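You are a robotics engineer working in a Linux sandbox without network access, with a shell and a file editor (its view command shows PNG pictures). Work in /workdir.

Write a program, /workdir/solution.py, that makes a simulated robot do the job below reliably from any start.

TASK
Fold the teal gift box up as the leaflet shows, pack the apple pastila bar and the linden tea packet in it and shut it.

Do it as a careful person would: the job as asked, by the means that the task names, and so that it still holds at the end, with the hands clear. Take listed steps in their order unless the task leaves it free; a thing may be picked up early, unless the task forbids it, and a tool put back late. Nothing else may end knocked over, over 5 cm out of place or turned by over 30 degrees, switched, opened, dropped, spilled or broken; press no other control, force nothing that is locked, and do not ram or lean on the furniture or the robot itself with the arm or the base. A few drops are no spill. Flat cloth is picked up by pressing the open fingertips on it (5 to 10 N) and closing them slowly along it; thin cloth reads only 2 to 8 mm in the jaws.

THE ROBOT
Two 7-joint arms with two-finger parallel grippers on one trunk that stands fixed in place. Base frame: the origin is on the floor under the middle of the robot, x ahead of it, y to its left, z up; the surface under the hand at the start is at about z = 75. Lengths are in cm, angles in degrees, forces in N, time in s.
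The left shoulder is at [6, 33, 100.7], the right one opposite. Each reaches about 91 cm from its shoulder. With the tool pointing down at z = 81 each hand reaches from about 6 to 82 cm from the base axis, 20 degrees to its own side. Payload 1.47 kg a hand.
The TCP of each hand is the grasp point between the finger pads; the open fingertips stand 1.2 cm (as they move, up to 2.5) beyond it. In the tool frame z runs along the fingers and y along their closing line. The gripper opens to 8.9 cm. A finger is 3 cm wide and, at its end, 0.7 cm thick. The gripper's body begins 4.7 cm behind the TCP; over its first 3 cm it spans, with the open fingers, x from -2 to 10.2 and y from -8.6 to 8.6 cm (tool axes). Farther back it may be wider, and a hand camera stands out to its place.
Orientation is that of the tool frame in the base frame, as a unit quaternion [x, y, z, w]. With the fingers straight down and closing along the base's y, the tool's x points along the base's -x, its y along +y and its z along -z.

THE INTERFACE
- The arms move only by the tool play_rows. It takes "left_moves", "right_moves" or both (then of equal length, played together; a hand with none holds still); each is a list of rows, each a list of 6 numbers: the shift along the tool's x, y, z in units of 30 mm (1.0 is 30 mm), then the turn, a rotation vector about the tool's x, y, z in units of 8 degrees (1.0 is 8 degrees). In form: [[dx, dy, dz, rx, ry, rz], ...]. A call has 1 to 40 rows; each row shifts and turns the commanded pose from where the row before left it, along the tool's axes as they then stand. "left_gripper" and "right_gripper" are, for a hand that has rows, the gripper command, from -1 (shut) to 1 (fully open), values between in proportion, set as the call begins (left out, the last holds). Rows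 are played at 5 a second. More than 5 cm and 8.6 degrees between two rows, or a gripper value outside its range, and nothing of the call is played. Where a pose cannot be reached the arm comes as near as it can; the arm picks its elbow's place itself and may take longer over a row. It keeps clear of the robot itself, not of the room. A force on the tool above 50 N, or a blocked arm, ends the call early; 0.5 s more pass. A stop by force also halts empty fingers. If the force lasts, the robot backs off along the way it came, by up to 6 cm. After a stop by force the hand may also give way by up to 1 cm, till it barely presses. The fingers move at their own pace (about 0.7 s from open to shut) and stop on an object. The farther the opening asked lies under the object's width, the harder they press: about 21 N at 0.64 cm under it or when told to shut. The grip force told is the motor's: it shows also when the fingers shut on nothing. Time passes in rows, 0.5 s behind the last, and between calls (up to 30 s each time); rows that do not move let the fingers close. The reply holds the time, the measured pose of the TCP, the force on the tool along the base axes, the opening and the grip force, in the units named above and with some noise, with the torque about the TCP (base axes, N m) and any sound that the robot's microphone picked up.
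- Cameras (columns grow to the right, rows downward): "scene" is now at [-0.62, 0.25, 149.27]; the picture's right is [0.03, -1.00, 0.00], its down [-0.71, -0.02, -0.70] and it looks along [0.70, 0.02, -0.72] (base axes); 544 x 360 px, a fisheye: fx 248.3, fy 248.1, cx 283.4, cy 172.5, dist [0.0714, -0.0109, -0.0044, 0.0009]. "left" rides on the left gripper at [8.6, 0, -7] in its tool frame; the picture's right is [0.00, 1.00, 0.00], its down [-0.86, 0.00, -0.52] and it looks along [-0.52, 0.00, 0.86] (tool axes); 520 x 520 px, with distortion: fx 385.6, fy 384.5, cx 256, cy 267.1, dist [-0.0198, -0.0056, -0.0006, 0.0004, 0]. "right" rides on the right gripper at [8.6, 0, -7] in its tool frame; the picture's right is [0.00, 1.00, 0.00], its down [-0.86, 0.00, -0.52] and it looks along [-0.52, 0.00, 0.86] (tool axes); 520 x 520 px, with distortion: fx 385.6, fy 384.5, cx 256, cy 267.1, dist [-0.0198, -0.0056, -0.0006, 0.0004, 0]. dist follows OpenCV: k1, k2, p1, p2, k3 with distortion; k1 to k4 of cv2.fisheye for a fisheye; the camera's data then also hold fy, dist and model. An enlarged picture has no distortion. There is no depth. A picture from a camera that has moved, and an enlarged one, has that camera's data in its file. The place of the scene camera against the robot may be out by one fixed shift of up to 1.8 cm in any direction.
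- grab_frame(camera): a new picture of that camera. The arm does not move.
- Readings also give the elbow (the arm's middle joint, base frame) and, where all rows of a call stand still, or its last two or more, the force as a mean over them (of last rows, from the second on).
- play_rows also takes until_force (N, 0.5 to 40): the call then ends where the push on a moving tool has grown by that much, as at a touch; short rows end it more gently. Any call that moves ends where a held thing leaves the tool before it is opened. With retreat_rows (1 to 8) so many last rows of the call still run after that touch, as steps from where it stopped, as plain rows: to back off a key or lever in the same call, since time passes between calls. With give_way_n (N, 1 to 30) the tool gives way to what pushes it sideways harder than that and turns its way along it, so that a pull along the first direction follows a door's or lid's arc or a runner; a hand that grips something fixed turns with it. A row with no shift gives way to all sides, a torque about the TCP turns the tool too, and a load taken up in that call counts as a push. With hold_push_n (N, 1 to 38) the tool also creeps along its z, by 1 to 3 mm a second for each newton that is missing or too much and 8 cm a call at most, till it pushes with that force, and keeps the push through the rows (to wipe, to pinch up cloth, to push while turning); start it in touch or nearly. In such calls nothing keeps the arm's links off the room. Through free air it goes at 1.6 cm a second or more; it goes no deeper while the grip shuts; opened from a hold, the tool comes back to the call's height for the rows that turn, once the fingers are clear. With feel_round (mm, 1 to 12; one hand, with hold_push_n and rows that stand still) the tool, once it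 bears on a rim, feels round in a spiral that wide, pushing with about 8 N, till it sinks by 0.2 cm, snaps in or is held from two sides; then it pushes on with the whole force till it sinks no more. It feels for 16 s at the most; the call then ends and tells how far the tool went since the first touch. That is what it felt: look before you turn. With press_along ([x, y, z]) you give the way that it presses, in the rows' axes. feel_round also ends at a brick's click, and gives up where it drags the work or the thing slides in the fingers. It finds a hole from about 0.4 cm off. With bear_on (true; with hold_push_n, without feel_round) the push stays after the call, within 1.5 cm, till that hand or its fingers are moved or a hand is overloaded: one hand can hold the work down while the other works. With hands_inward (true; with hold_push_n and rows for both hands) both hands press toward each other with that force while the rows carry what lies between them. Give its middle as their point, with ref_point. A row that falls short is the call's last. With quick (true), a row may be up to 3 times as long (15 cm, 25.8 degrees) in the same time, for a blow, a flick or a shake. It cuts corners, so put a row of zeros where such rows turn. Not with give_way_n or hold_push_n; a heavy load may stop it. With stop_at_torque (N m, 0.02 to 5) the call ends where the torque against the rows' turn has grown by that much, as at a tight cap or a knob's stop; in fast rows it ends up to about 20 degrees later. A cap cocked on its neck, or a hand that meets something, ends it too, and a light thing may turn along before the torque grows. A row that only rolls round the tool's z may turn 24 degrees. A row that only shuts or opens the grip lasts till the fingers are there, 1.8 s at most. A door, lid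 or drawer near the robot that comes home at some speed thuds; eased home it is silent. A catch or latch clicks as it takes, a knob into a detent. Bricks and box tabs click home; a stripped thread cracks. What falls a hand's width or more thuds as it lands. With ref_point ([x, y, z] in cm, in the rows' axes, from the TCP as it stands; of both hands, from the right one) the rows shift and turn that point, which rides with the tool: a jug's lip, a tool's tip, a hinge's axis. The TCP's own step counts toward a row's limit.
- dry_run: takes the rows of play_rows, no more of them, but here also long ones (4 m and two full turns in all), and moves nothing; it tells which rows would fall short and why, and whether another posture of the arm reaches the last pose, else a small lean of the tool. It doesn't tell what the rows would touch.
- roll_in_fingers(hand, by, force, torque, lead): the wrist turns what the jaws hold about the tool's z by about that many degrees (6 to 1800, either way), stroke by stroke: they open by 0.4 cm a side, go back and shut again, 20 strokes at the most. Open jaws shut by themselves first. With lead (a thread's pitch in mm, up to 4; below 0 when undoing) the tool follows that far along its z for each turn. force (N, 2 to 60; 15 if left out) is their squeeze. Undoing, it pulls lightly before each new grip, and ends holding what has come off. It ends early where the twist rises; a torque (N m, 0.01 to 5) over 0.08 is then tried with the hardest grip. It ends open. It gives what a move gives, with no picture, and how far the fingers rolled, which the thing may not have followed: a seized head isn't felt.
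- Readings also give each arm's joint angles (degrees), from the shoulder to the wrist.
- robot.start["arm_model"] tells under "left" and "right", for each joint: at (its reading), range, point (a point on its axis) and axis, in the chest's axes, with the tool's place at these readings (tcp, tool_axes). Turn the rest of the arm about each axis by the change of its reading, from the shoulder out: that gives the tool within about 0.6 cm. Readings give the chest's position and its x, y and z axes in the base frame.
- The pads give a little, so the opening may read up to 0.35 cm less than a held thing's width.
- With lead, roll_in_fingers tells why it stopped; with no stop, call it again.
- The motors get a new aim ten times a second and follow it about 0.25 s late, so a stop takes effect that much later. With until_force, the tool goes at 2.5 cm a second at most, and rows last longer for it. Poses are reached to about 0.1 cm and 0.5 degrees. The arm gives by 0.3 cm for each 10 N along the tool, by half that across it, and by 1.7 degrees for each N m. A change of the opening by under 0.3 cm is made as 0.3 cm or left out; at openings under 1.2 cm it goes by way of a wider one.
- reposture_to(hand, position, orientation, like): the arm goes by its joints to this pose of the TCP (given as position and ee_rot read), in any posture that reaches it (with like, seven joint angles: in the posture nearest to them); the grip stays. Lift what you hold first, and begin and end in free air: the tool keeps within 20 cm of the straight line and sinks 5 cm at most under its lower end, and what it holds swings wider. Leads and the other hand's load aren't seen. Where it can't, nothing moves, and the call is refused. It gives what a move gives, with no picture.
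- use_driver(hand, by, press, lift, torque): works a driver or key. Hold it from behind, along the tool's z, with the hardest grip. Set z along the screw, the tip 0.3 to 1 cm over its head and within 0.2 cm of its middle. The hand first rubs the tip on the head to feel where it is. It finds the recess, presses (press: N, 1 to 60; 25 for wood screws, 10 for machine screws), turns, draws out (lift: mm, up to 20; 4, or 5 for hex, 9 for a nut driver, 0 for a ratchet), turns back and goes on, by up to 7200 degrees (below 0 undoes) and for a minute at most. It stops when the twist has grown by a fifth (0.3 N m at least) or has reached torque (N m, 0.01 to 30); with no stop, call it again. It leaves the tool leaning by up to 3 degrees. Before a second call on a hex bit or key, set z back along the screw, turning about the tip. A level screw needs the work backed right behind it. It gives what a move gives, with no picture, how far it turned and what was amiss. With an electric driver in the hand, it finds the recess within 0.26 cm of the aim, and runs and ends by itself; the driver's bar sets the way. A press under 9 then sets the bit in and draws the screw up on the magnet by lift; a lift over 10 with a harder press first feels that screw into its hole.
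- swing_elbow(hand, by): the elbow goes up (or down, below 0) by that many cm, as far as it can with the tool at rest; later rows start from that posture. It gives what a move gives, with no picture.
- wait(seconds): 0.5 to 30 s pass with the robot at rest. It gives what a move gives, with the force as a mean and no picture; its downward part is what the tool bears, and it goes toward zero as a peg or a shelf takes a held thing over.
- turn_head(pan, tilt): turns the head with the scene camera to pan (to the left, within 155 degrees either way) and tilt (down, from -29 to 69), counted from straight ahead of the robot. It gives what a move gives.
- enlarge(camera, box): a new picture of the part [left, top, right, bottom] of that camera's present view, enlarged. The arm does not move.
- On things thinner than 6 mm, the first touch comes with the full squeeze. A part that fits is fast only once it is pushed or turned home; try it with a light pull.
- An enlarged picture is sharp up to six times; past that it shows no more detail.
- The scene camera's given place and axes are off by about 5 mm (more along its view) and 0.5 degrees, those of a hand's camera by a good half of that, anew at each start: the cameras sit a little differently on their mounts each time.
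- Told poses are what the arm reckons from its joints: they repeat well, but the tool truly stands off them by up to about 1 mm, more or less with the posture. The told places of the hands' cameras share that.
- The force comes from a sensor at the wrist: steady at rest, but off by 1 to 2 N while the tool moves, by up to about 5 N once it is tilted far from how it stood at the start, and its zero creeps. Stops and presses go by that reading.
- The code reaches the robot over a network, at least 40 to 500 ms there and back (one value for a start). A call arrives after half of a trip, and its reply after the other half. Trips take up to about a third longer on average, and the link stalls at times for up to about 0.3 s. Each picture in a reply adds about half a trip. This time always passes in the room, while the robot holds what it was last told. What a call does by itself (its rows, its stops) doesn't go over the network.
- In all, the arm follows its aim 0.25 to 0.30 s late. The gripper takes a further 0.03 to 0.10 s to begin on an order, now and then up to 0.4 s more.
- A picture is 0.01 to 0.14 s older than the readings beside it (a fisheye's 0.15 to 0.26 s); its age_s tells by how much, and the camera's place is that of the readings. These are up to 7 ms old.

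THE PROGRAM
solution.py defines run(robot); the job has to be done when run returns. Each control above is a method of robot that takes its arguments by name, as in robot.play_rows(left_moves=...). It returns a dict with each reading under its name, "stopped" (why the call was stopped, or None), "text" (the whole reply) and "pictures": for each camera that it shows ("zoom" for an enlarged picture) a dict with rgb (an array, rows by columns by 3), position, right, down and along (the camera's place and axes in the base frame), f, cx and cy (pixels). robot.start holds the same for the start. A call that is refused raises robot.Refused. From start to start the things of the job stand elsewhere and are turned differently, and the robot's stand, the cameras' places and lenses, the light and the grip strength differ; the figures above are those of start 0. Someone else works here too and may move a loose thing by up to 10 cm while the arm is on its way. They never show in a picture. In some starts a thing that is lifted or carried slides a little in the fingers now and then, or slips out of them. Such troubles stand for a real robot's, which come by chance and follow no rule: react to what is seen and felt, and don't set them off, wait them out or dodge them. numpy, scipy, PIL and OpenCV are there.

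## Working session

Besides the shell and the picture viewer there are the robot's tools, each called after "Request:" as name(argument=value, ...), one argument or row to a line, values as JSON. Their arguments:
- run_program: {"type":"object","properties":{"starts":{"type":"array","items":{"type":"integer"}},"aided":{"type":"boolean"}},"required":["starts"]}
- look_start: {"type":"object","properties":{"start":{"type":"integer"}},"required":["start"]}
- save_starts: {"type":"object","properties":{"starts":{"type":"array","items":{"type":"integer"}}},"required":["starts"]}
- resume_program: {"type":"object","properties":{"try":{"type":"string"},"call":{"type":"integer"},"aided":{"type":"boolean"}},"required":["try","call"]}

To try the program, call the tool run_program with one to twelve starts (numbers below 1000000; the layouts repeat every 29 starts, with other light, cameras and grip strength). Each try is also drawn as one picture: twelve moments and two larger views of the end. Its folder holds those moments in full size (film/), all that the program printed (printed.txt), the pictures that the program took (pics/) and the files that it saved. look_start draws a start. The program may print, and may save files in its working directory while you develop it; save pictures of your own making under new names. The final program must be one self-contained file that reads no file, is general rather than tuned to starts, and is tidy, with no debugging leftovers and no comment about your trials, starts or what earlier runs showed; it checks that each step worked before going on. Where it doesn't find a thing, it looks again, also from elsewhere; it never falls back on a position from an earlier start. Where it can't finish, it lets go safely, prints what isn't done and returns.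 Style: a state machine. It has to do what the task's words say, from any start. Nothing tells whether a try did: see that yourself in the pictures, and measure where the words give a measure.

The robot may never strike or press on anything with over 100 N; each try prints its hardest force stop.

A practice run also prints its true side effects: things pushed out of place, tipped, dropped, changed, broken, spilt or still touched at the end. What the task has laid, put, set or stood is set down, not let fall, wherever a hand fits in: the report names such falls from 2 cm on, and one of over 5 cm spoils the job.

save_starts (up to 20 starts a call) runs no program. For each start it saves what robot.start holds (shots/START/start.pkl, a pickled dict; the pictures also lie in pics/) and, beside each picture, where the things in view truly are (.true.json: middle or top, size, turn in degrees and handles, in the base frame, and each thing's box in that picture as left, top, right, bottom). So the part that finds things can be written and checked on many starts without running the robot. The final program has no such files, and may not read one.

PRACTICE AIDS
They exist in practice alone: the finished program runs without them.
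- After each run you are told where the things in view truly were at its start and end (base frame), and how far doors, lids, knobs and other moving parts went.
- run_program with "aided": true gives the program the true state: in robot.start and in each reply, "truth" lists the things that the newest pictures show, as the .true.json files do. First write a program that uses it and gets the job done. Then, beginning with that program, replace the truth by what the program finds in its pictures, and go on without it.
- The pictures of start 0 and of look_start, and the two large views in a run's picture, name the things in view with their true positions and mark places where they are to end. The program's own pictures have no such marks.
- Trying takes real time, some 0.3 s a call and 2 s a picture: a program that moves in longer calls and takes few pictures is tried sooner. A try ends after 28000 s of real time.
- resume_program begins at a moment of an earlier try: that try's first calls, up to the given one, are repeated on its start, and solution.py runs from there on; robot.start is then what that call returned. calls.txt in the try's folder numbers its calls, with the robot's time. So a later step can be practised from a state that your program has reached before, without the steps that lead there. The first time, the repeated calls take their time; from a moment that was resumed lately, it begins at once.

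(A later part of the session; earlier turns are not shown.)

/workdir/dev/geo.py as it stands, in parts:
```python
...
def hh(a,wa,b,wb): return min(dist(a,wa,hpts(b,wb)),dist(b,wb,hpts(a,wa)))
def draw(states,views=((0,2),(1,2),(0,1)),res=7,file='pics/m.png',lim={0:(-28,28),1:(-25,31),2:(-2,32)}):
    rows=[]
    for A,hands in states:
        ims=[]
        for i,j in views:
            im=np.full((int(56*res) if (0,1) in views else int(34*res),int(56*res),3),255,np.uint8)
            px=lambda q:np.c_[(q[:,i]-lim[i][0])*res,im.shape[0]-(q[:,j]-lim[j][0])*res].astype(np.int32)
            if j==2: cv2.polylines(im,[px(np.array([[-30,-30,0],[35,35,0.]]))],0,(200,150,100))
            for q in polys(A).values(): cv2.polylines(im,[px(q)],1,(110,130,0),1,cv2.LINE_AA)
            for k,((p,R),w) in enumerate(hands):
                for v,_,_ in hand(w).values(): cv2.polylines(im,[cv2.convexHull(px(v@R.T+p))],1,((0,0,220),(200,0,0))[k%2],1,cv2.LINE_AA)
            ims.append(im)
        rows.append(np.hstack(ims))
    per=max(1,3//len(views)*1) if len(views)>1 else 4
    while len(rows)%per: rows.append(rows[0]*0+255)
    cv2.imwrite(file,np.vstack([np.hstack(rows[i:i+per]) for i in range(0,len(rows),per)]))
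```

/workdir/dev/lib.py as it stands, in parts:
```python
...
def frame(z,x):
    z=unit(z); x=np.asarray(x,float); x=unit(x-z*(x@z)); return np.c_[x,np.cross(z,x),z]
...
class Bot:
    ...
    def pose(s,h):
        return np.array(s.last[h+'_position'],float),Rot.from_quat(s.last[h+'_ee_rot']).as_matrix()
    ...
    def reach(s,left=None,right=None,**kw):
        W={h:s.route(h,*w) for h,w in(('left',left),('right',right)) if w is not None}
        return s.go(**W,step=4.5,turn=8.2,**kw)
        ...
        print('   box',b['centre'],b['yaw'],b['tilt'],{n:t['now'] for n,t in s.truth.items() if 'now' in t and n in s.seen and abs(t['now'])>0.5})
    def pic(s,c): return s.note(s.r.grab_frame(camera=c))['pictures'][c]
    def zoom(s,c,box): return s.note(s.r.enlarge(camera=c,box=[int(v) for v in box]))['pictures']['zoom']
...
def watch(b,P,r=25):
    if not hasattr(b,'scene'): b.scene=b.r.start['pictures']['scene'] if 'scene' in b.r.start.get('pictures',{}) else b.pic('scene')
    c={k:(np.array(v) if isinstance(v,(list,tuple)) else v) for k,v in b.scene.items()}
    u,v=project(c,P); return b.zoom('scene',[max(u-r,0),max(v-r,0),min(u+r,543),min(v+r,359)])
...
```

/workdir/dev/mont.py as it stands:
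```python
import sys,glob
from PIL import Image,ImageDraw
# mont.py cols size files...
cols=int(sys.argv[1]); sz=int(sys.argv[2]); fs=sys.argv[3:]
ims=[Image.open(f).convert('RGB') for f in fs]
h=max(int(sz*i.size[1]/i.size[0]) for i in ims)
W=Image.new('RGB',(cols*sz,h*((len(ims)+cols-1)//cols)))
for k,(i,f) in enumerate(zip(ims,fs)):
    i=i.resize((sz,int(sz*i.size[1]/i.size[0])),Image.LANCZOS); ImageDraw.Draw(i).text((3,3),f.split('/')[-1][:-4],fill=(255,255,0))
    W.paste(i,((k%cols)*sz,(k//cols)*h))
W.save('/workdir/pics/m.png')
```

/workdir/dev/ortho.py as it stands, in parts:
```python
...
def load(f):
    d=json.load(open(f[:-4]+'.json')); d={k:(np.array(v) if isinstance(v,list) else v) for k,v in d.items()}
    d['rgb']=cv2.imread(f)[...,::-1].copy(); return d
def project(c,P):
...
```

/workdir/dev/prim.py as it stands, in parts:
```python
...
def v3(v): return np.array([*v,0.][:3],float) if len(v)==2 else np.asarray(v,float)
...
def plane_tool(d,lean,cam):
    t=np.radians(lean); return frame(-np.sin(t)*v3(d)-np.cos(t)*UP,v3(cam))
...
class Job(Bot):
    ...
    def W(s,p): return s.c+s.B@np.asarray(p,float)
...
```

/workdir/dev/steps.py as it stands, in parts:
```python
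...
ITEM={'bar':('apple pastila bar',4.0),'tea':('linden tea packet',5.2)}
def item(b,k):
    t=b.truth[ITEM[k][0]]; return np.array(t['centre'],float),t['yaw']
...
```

```bash
cd /workdir; cat dev/ortho.py; ls shots/0 shots/0/pics; cat shots/0/pics/*scene.json | head -c 900; echo; python3 - <<'EOF'
import json,glob,pickle,numpy as np
for i in range(20):
    T={t['name']:t for f in glob.glob(f'shots/{i}/pics/*.true.json') for t in (lambda j:j if isinstance(j,list) else j.get('things',j))(json.load(open(f)))}
    st=pickle.load(open(f'shots/{i}/start.pkl','rb'))
    f=lambda n:(lambda t:'%5.1f %5.1f %5.1f %4d'%(*t['centre'],t['yaw']))(T[n]) if n in T else '-'
    print(i,f('teal gift box'),'|',f('apple pastila bar')[:11],'|',f('linden tea packet')[:11],'|',f('gift box leaflet'),'|',np.round(st['left_position']),np.round(st['right_position']),st['head pan, tilt'],[n for n in T if 'gift' not in n and 'apple' not in n and 'linden' not in n])
print(T['gift box leaflet'])
EOF
```

```text
import json,numpy as np,cv2
def load(f):
    d=json.load(open(f[:-4]+'.json')); d={k:(np.array(v) if isinstance(v,list) else v) for k,v in d.items()}
    d['rgb']=cv2.imread(f)[...,::-1].copy(); return d
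def project(c,P):
    d=np.asarray(P,float)-c['position']; x,y,z=d@c['right'],d@c['down'],d@c['along']
    k=c.get('dist')
    if c.get('model')=='fisheye':
        r=np.hypot(x,y)+1e-9; t=np.arctan2(r,z); s=t*(1+k[0]*t**2+k[1]*t**4+k[2]*t**6+k[3]*t**8)/r; u,v=x*s,y*s
    else:
        z=np.maximum(z,1e-3); u,v=x/z,y/z
        if k is not None:
            r2=np.minimum(u*u+v*v,2); s=1+k[0]*r2+k[1]*r2**2+k[4]*r2**3
            u,v=u*s+2*k[2]*u*v+k[3]*(r2+2*u*u),v*s+k[2]*(r2+2*v*v)+2*k[3]*u*v
    return np.stack([c['cx']+c['f']*u,c['cy']+c.get('fy',c['f'])*v],-1)
def ortho(c,o,ex,ey,xr,yr,res):
    xs=np.arange(xr[0],xr[1],1/res); ys=np.arange(yr[1],yr[0],-1/res)
    P=o+xs[None,:,None]*ex+ys[:,None,None]*ey
    uv=project(c,P).astype(np.float32)
    return cv2.remap(c['rgb'],uv[...,0],uv[...,1],cv2.INTER_CUBIC)
def grid(im,xr,yr,res,step=1):
    im=im.copy(); ov=im.copy()
    for x in np.arange(np.ceil(xr[0]),xr[1],step):
        u=int(round((x-xr[0])*res)); cv2.line(ov,(u,0),(u,im.shape[0]),(255,255,0) if x%5==0 else (255,128,128),1)
    for y in np.arange(np.ceil(yr[0]),yr[1],step):
        v=int(round((yr[1]-y)*res)); cv2.line(ov,(0,v),(im.shape[1],v),(255,255,0) if y%5==0 else (255,128,128),1)
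    im=cv2.addWeighted(im,.7,ov,.3,0)
    for x in np.arange(np.ceil(xr[0]/5)*5,xr[1],5): cv2.putText(im,str(int(x)),(int((x-xr[0])*res)+2,12),0,.45,(255,255,0),1)
    for y in np.arange(np.ceil(yr[0]/5)*5,yr[1],5): cv2.putText(im,str(int(y)),(2,int((yr[1]-y)*res)-2),0,.45,(255,255,0),1)
    return im
shots/0:
pics
start.pkl

shots/0/pics:
000_left.json
000_left.png
000_left.true.json
000_right.json
000_right.png
000_right.true.json
000_scene.json
000_scene.png
000_scene.true.json
{"position": [-0.62, 0.25, 149.27], "right": [0.0264, -0.9997, 0.0], "down": [-0.7149, -0.0189, -0.699], "along": [0.6988, 0.0185, -0.7151], "f": 248.3, "cx": 283.4, "cy": 172.5, "fy": 248.1, "dist": [0.0714, -0.0109, -0.0044, 0.0009], "model": "fisheye", "age_s": 0.212}
0  55.8  19.1  75.1  -66 |  56.8  49.9 |  55.0 -18.5 | - | [ 26.  68. 108.] [46. -8. 99.] [1.5, 45.7] ['scrap tray']
1  52.2  -4.0  75.1  -26 |  49.9  31.5 |  49.6 -37.7 | - | [ 36.  16. 109.] [ 50. -23. 101.] [-1.2, 52.9] []
2  60.7  -0.2  75.1 -158 |  58.5  39.1 |  60.8 -31.4 | - | [ 43.  16. 107.] [ 51. -24.  99.] [-13.0, 59.3] []
3  54.1   4.0  75.1 -125 |  58.9  39.7 |  57.8 -24.5 | - | [ 42.  20. 105.] [ 45. -10. 104.] [9.0, 48.0] []
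4  58.7   4.4  75.1  -74 |  59.5  35.0 |  57.8 -28.2 | - | [ 46.  27. 102.] [ 44. -14. 102.] [14.2, 29.4] []
5  49.0  -1.4  75.1  -69 |  53.2  32.0 |  51.8 -35.9 | - | [ 42.  18. 107.] [ 44. -25. 102.] [22.0, 51.8] []
6  54.3  -5.9  75.1 -119 |  61.7  33.0 |  61.9 -34.6 | - | [ 43.  16. 101.] [ 41. -21. 109.] [-11.8, 68.8] []
7  56.1  -5.5  75.1  -53 |  56.4  34.9 |  59.4 -29.3 | - | [ 43.  16. 105.] [ 42. -19. 104.] [11.3, 59.5] []
8  56.5   3.2  75.1  -69 |  63.7  36.5 |  60.3 -27.6 | - | [ 43.  18. 102.] [ 46. -66. 102.] [5.7, 45.7] []
9  47.7  13.8  75.1  -65 |  54.3  45.5 |  57.2 -14.4 | - | [ 38.  27. 109.] [ 42. -51. 107.] [18.9, 47.8] []
10  51.2   9.8  75.1 -113 |  53.2  35.8 |  55.6 -24.9 | - | [ 45.  24. 103.] [ 44. -16. 107.] [-9.7, 58.5] []
11  54.6   3.7  75.1 -119 |  55.4  41.7 |  54.3 -22.6 | - | [ 41.  21. 103.] [ 38.  -9. 107.] [14.5, 54.8] []
12  60.7   7.2  75.1 -123 |  67.4  42.7 |  64.8 -23.1 | - | [32. 64. 99.] [ 39. -56. 106.] [4.2, 55.7] ['scrap tray']
13  61.0  -5.5  75.1  -58 |  63.1  34.0 |  63.0 -35.9 | - | [ 38.  11. 107.] [ 40. -23. 103.] [-3.7, 48.2] []
14  58.0  11.0  75.1  -96 |  63.8  38.0 |  59.1 -27.7 | - | [ 31.  64. 107.] [ 45. -12. 102.] [3.2, 57.1] ['scrap tray']
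15  59.2  17.2  75.1 -115 |  60.2  45.5 |  60.5 -21.2 | - | [ 43.  31. 103.] [ 41. -52. 107.] [-13.4, 68.8] []
16  55.1  -9.2  75.1  -34 |  57.6  23.3 |  55.4 -37.7 | - | [ 45.  10. 104.] [ 39. -25. 108.] [-0.6, 48.1] []
17  52.0  -4.1  75.1   12 |  50.9  31.6 |  53.2 -26.8 | - | [ 44.  13. 105.] [ 41. -22. 102.] [-6.9, 53.9] []
18  59.5  -3.9  75.1 -111 |  66.9  33.7 |  63.4 -32.1 | - | [ 45.  67. 103.] [ 42. -19. 103.] [-0.9, 57.4] ['scrap tray']
19  66.4  -5.1  75.1  122 |  65.7  26.4 |  67.0 -33.4 | - | [ 44.  14. 102.] [ 56. -25. 100.] [-4.6, 47.1] []Traceback (most recent call last):
  File "<stdin>", line 7, in <module>
KeyError: 'gift box leaflet'
```

```bash
cd /workdir; python3 - <<'EOF'
import sys,pickle,cv2,numpy as np,glob
sys.path.insert(0,'dev')
from ortho import *
ims=[]
for i in range(20):
    st=pickle.load(open(f'shots/{i}/start.pkl','rb')); c=st['pictures']['scene']
    c={k:(np.array(v) if isinstance(v,(list,tuple)) else v) for k,v in c.items()}
    X,Y=np.meshgrid(np.linspace(110,20,225),np.linspace(80,-80,400),indexing='ij')
    uv=project(c,np.stack([X,Y,X*0+75],-1).reshape(-1,3)).reshape(225,400,2).astype(np.float32)
    im=cv2.remap(np.ascontiguousarray(c['rgb'][...,::-1]),uv[...,0],uv[...,1],cv2.INTER_LINEAR)
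    cv2.putText(im,str(i),(3,14),0,.5,(0,0,255),2)
    for x in(30,40,50,60,70,80,90): cv2.line(im,(0,int((110-x)*2.5)),(6,int((110-x)*2.5)),(0,255,255))
    ims.append(im)
cv2.imwrite('pics/m.png',np.vstack([np.hstack(ims[i:i+4]) for i in range(0,20,4)]))
EOF
```

```text
(no output)
```

View /workdir/pics/m.png

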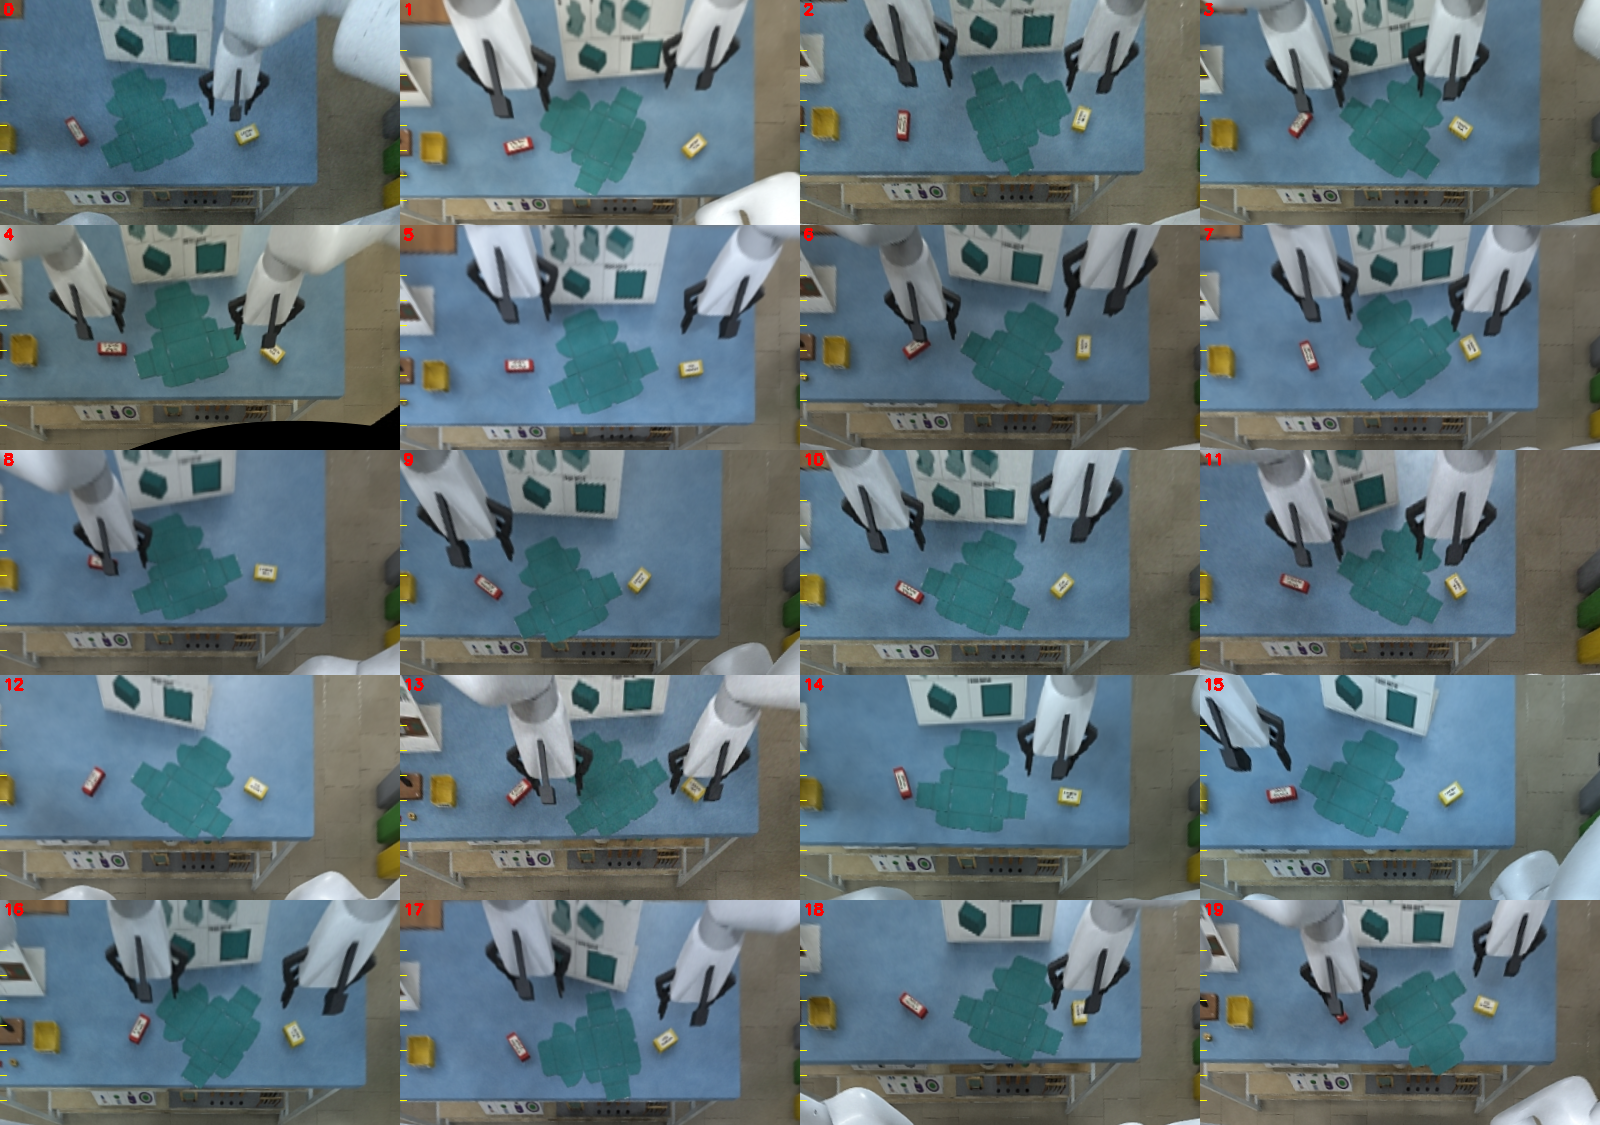

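```bash
cd /workdir
cat > solution.py <<'EOF'
import sys,os,pickle
sys.path.insert(0,'/workdir/dev')
from steps import *
def view(target,cam,lean,dist):
    cam=v3(cam); R=plane_tool(-cam,lean,cam); look=R@np.array([-.52,0,.86])
    return at(target-look*dist,R,[8.6,0,-7])
def run(robot):
    b=Job(robot); L,R='left','right'; D=[]
    robot.turn_head(pan=0,tilt=52)
    park=lambda s:(np.array([34,s*48,102.]),frame([0,0,-1],[1,0,0]))
    b.reach(left=park(1),right=park(-1),lg=-1,rg=-1,still=2)
    b.scene=b.pic('scene'); D.append(('scene',b.scene,None,dict(b.truth))); b.c,b.B=b.box(); t=b.W([0,7,0])
    D.append(('zoom',b.watch(t,80),None,None)); b.c,b.B=b.box()
    for k in ITEM: D.append((k,b.watch(item(b,k)[0],45),None,None))
    for h,s in((L,1),(R,-1)):
        t=b.W([0,4,0])
        for cam,lean in(((0,s),5),((1,0),25),((0,-s),35)):
            b.reach(**{h:view(t,cam,lean,46)},still=3); D.append((h,b.pic(h),b.pose(h),None))
        b.reach(**{h:park(s)})
    D.append(('zoom',b.watch(t,80),None,dict(b.truth)))
    pickle.dump((D,b.c,b.B),open('data.pkl','wb'))
EOF
```

```text
(no output)
```

Request:
run_program(
  starts=[4,6,15],
  aided=true,
)

```text
start 4: the program ran to its end; ended at 43 s after 21 calls; force stops 0; side effects: none; picture: runs/059_start4/film.png
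truly, at the start (base frame, cm): teal gift box middle [58.7, 4.4, 75.1], turned -74.0 degrees; apple pastila bar middle [59.5, 35.0, 75.9], turned 89.0 degrees; teal gift box inside top [59.0, 4.5, 75.3], turned -74.0 degrees; linden tea packet middle [57.8, -28.2, 75.9], turned -129.0 degrees; teal gift box left inner wall middle [53.5, 22.6, 75.1], turned to 0.0 degrees (shut 90.0, open 0.0); teal gift box right front ear middle [53.5, -8.4, 75.1], turned to -0.0 degrees (shut 90.0, open 0.0); teal gift box left wall top middle [54.5, 19.3, 75.1], turned to 0.0 degrees (shut 90.0, open 0.0); teal gift box left outer wall middle [55.4, 15.9, 75.1], turned to -0.0 degrees (shut 90.0, open 0.0); teal gift box left front ear middle [47.6, 12.6, 75.1], turned to -0.0 degrees (shut 90.0, open 0.0); teal gift box front wall middle [50.5, 2.1, 75.1], turned to 0.0 degrees (shut 90.0, open 0.0); teal gift box right outer wall middle [61.9, -7.2, 75.1], turned to -0.0 degrees (shut 90.0, open 0.0); teal gift box right wall top middle [62.9, -10.5, 75.1], turned to 0.0 degrees (shut 90.0, open 0.0); teal gift box right inner wall middle [63.8, -13.8, 75.1], turned to 0.0 degrees (shut 90.0, open 0.0); teal gift box left back ear middle [63.8, 17.1, 75.1], turned to 0.0 degrees (shut 90.0, open 0.0); teal gift box right back ear middle [69.7, -3.8, 75.1], turned to 0.0 degrees (shut 90.0, open 0.0); teal gift box left lid wing middle [72.3, 18.6, 75.1], turned to 0.0 degrees (shut 90.0, open 0.0)
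truly, at the end (base frame, cm): teal gift box middle [58.7, 4.4, 75.1], turned -74.0 degrees; apple pastila bar middle [59.5, 35.0, 75.9], turned 89.0 degrees; teal gift box inside top [59.0, 4.5, 75.3], turned -74.0 degrees; linden tea packet middle [57.8, -28.2, 75.9], turned -129.0 degrees; scrap tray middle [58.5, 69.5, 76.4], turned -90.0 degrees; teal gift box left inner wall middle [53.5, 22.6, 75.1], turned to 0.0 degrees (shut 90.0, open 0.0); teal gift box left wall top middle [54.5, 19.3, 75.1], turned to 0.0 degrees (shut 90.0, open 0.0)
truly, parts that move: teal gift box left inner wall turns from 90 (shut) to 0 (open) degrees: 0 at the start, 0 to 0 on the way, 0 at the end; teal gift box right front ear turns from 90 (shut) to 0 (open) degrees: -0 at the start, -0 to -0 on the way, -0 at the end; teal gift box left wall top turns from 90 (shut) to 0 (open) degrees: 0 at the start, 0 to 0 on the way, 0 at the end; teal gift box left outer wall turns from 90 (shut) to 0 (open) degrees: -0 at the start, -0 to -0 on the way, -0 at the end; teal gift box left front ear turns from 90 (shut) to 0 (open) degrees: -0 at the start, -0 to -0 on the way, -0 at the end; teal gift box front wall turns from 90 (shut) to 0 (open) degrees: 0 at the start, 0 to 0 on the way, 0 at the end; teal gift box right outer wall turns from 90 (shut) to 0 (open) degrees: -0 at the start, -0 to -0 on the way, -0 at the end; teal gift box right wall top turns from 90 (shut) to 0 (open) degrees: 0 at the start, 0 to 0 on the way, 0 at the end

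start 6: the program ran to its end; ended at 51 s after 21 calls; force stops 0; side effects: none; picture: runs/059_start6/film.png
truly, at the start (base frame, cm): teal gift box middle [54.3, -5.9, 75.1], turned -119.0 degrees; apple pastila bar middle [61.7, 33.0, 75.9], turned -53.0 degrees; teal gift box inside top [54.7, -6.1, 75.3], turned -119.0 degrees; linden tea packet middle [61.9, -34.6, 75.9], turned -3.0 degrees; teal gift box left front ear middle [52.2, 7.7, 75.1], turned to -0.0 degrees (shut 90.0, open 0.0); teal gift box front wall middle [46.9, -1.7, 75.1], turned to 0.0 degrees (shut 90.0, open 0.0); teal gift box left wall top middle [61.8, 7.7, 75.1], turned to 0.0 degrees (shut 90.0, open 0.0); teal gift box left outer wall middle [60.1, 4.6, 75.1], turned to -0.0 degrees (shut 90.0, open 0.0); teal gift box left inner wall middle [63.5, 10.7, 75.1], turned to 0.0 degrees (shut 90.0, open 0.0); teal gift box right inner wall middle [45.1, -22.4, 75.1], turned to 0.0 degrees (shut 90.0, open 0.0); teal gift box right wall top middle [46.8, -19.4, 75.1], turned to 0.0 degrees (shut 90.0, open 0.0); teal gift box right outer wall middle [48.5, -16.3, 75.1], turned to -0.0 degrees (shut 90.0, open 0.0); teal gift box right front ear middle [41.7, -11.3, 75.1], turned to -0.0 degrees (shut 90.0, open 0.0); teal gift box right back ear middle [56.4, -19.4, 75.1], turned to 0.0 degrees (shut 90.0, open 0.0); teal gift box left back ear middle [66.9, -0.4, 75.1], turned to 0.0 degrees (shut 90.0, open 0.0); teal gift box right lid wing middle [64.2, -22.9, 75.1], turned to 0.0 degrees (shut 90.0, open 0.0)
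truly, at the end (base frame, cm): teal gift box middle [54.3, -5.9, 75.1], turned -119.0 degrees; apple pastila bar middle [61.7, 33.0, 75.9], turned -53.0 degrees; teal gift box inside top [54.7, -6.1, 75.3], turned -119.0 degrees; linden tea packet middle [61.9, -34.6, 75.9], turned -3.0 degrees; teal gift box right inner wall middle [45.1, -22.4, 75.1], turned to 0.0 degrees (shut 90.0, open 0.0); scrap tray middle [58.5, 64.5, 76.4], turned -90.0 degrees; teal gift box right wall top middle [46.8, -19.4, 75.1], turned to 0.0 degrees (shut 90.0, open 0.0); teal gift box right outer wall middle [48.5, -16.3, 75.1], turned to -0.0 degrees (shut 90.0, open 0.0)
truly, parts that move: teal gift box left front ear turns from 90 (shut) to 0 (open) degrees: -0 at the start, -0 to -0 on the way, -0 at the end; teal gift box front wall turns from 90 (shut) to 0 (open) degrees: 0 at the start, 0 to 0 on the way, 0 at the end; teal gift box left wall top turns from 90 (shut) to 0 (open) degrees: 0 at the start, 0 to 0 on the way, 0 at the end; teal gift box left outer wall turns from 90 (shut) to 0 (open) degrees: -0 at the start, -0 to -0 on the way, -0 at the end; teal gift box left inner wall turns from 90 (shut) to 0 (open) degrees: 0 at the start, 0 to 0 on the way, 0 at the end; teal gift box right inner wall turns from 90 (shut) to 0 (open) degrees: 0 at the start, 0 to 0 on the way, 0 at the end; teal gift box right wall top turns from 90 (shut) to 0 (open) degrees: 0 at the start, 0 to 0 on the way, 0 at the end; teal gift box right outer wall turns from 90 (shut) to 0 (open) degrees: -0 at the start, -0 to -0 on the way, -0 at the end

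start 15: the program crashed; ended at 34 s after 14 calls; force stops 0; side effects: none; picture: runs/059_start15/film.png
truly, at the start (base frame, cm): teal gift box middle [59.2, 17.2, 75.1], turned -115.0 degrees; apple pastila bar middle [60.2, 45.5, 75.9], turned -80.0 degrees; teal gift box inside top [59.5, 17.1, 75.3], turned -115.0 degrees; linden tea packet middle [60.5, -21.2, 75.9], turned -54.0 degrees; teal gift box left front ear middle [56.2, 30.7, 75.1], turned to -0.0 degrees (shut 90.0, open 0.0); teal gift box front wall middle [51.5, 20.9, 75.1], turned to 0.0 degrees (shut 90.0, open 0.0); teal gift box right front ear middle [46.9, 11.0, 75.1], turned to -0.0 degrees (shut 90.0, open 0.0); teal gift box left outer wall middle [64.3, 28.1, 75.1], turned to -0.0 degrees (shut 90.0, open 0.0); teal gift box left wall top middle [65.8, 31.2, 75.1], turned to 0.0 degrees (shut 90.0, open 0.0); teal gift box left inner wall middle [67.3, 34.3, 75.1], turned to 0.0 degrees (shut 90.0, open 0.0); teal gift box right outer wall middle [54.0, 6.4, 75.1], turned to -0.0 degrees (shut 90.0, open 0.0); teal gift box left back ear middle [71.4, 23.5, 75.1], turned to 0.0 degrees (shut 90.0, open 0.0); teal gift box right wall top middle [52.6, 3.2, 75.1], turned to 0.0 degrees (shut 90.0, open 0.0); teal gift box back wall middle [66.9, 13.6, 75.1], turned to -0.0 degrees (shut 90.0, open 0.0); teal gift box right inner wall middle [51.1, 0.2, 75.1], turned to 0.0 degrees (shut 90.0, open 0.0); teal gift box right back ear middle [62.1, 3.8, 75.1], turned to 0.0 degrees (shut 90.0, open 0.0)
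truly, at the end (base frame, cm): teal gift box middle [59.2, 17.2, 75.1], turned -115.0 degrees; apple pastila bar middle [60.2, 45.5, 75.9], turned -80.0 degrees; teal gift box inside top [59.5, 17.1, 75.3], turned -115.0 degrees; linden tea packet middle [60.5, -21.2, 75.9], turned -54.0 degrees; teal gift box right back ear middle [62.1, 3.8, 75.1], turned to 0.0 degrees (shut 90.0, open 0.0); teal gift box right wall top middle [52.6, 3.2, 75.1], turned to 0.0 degrees (shut 90.0, open 0.0); teal gift box right inner wall middle [51.1, 0.2, 75.1], turned to 0.0 degrees (shut 90.0, open 0.0); teal gift box right outer wall middle [54.0, 6.4, 75.1], turned to -0.0 degrees (shut 90.0, open 0.0); teal gift box right lid wing middle [70.2, 0.9, 75.1], turned to 0.0 degrees (shut 90.0, open 0.0); teal gift box back wall middle [66.9, 13.6, 75.1], turned to -0.0 degrees (shut 90.0, open 0.0); teal gift box lid middle [74.5, 10.0, 75.1], turned to -0.0 degrees (shut 90.0, open 0.0); teal gift box right front ear middle [46.9, 11.0, 75.1], turned to -0.0 degrees (shut 90.0, open 0.0); teal gift box left front ear middle [56.2, 30.7, 75.1], turned to -0.0 degrees (shut 90.0, open 0.0); teal gift box tuck flap middle [81.7, 6.6, 75.1], turned to -0.0 degrees (shut 90.0, open 0.0); teal gift box front wall middle [51.5, 20.9, 75.1], turned to 0.0 degrees (shut 90.0, open 0.0); teal gift box left back ear middle [71.4, 23.5, 75.1], turned to 0.0 degrees (shut 90.0, open 0.0)
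truly, parts that move: teal gift box left front ear turns from 90 (shut) to 0 (open) degrees: -0 at the start, -0 to -0 on the way, -0 at the end; teal gift box front wall turns from 90 (shut) to 0 (open) degrees: 0 at the start, 0 to 0 on the way, 0 at the end; teal gift box right front ear turns from 90 (shut) to 0 (open) degrees: -0 at the start, -0 to -0 on the way, -0 at the end; teal gift box left outer wall turns from 90 (shut) to 0 (open) degrees: -0 at the start, -0 to -0 on the way, -0 at the end; teal gift box left wall top turns from 90 (shut) to 0 (open) degrees: 0 at the start, 0 to 0 on the way, 0 at the end; teal gift box left inner wall turns from 90 (shut) to 0 (open) degrees: 0 at the start, 0 to 0 on the way, 0 at the end; teal gift box right outer wall turns from 90 (shut) to 0 (open) degrees: -0 at the start, -0 to -0 on the way, -0 at the end; teal gift box left back ear turns from 90 (shut) to 0 (open) degrees: 0 at the start, 0 to 0 on the way, 0 at the end
  ! right err [-2.57 -4.23 -0.88] ['right hand out of reach, approached as far as the arm can: row 14 (row 14: the arm is stretched; short by 1.1 ']
SHORT t 34.3 | l [ 33.99  48.08 101.86] F [-0.1  0.   0. ] w 0.0 g 22.9 | r [ 60.26  -1.14 107.89] F [ 0.   0.4 -0.3] w 0.0 g 22.4
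[ 25.1  52.4  34.7  21.4 -32.2 112.  119.1]
Traceback (most recent call last):
  File "solution.py", line 18, in run
    b.reach(**{h:view(t,cam,lean,46)},still=3); D.append((h,b.pic(h),b.pose(h),None))
    ~~~~~~~^^^^^^^^^^^^^^^^^^^^^^^^^^^^^^^^^^^
  File "/workdir/dev/lib.py", line 88, in reach
    return s.go(**W,step=4.5,turn=8.2,**kw)
           ~~~~^^^^^^^^^^^^^^^^^^^^^^^^^^^^
  File "/workdir/dev/lib.py", line 60, in go
    if not r['stopped'] and e>2.5 and 'hold_push_n' not in kw and 'give_way_n' not in kw: s.show('SHORT'); print(s.q(h)); raise RuntimeError('short')
                                                                                                                          ^^^^^^^^^^^^^^^^^^^^^^^^^^^
RuntimeError: short
```

```bash
cd /workdir; ls runs/059_start4 runs/059_start4/pics | grep -v json; python3 dev/mont.py 4 390 runs/059_start4/pics/*.png
```

```text
runs/059_start4:
calls.txt
data.pkl
film
film.png
pics
printed.txt
solution.py

runs/059_start4/pics:
000_left.png
000_right.png
000_scene.png
004_scene.png
005_zoom.png
006_zoom.png
007_zoom.png
009_left.png
012_left.png
014_left.png
018_right.png
021_right.png
023_right.png
026_zoom.png
```

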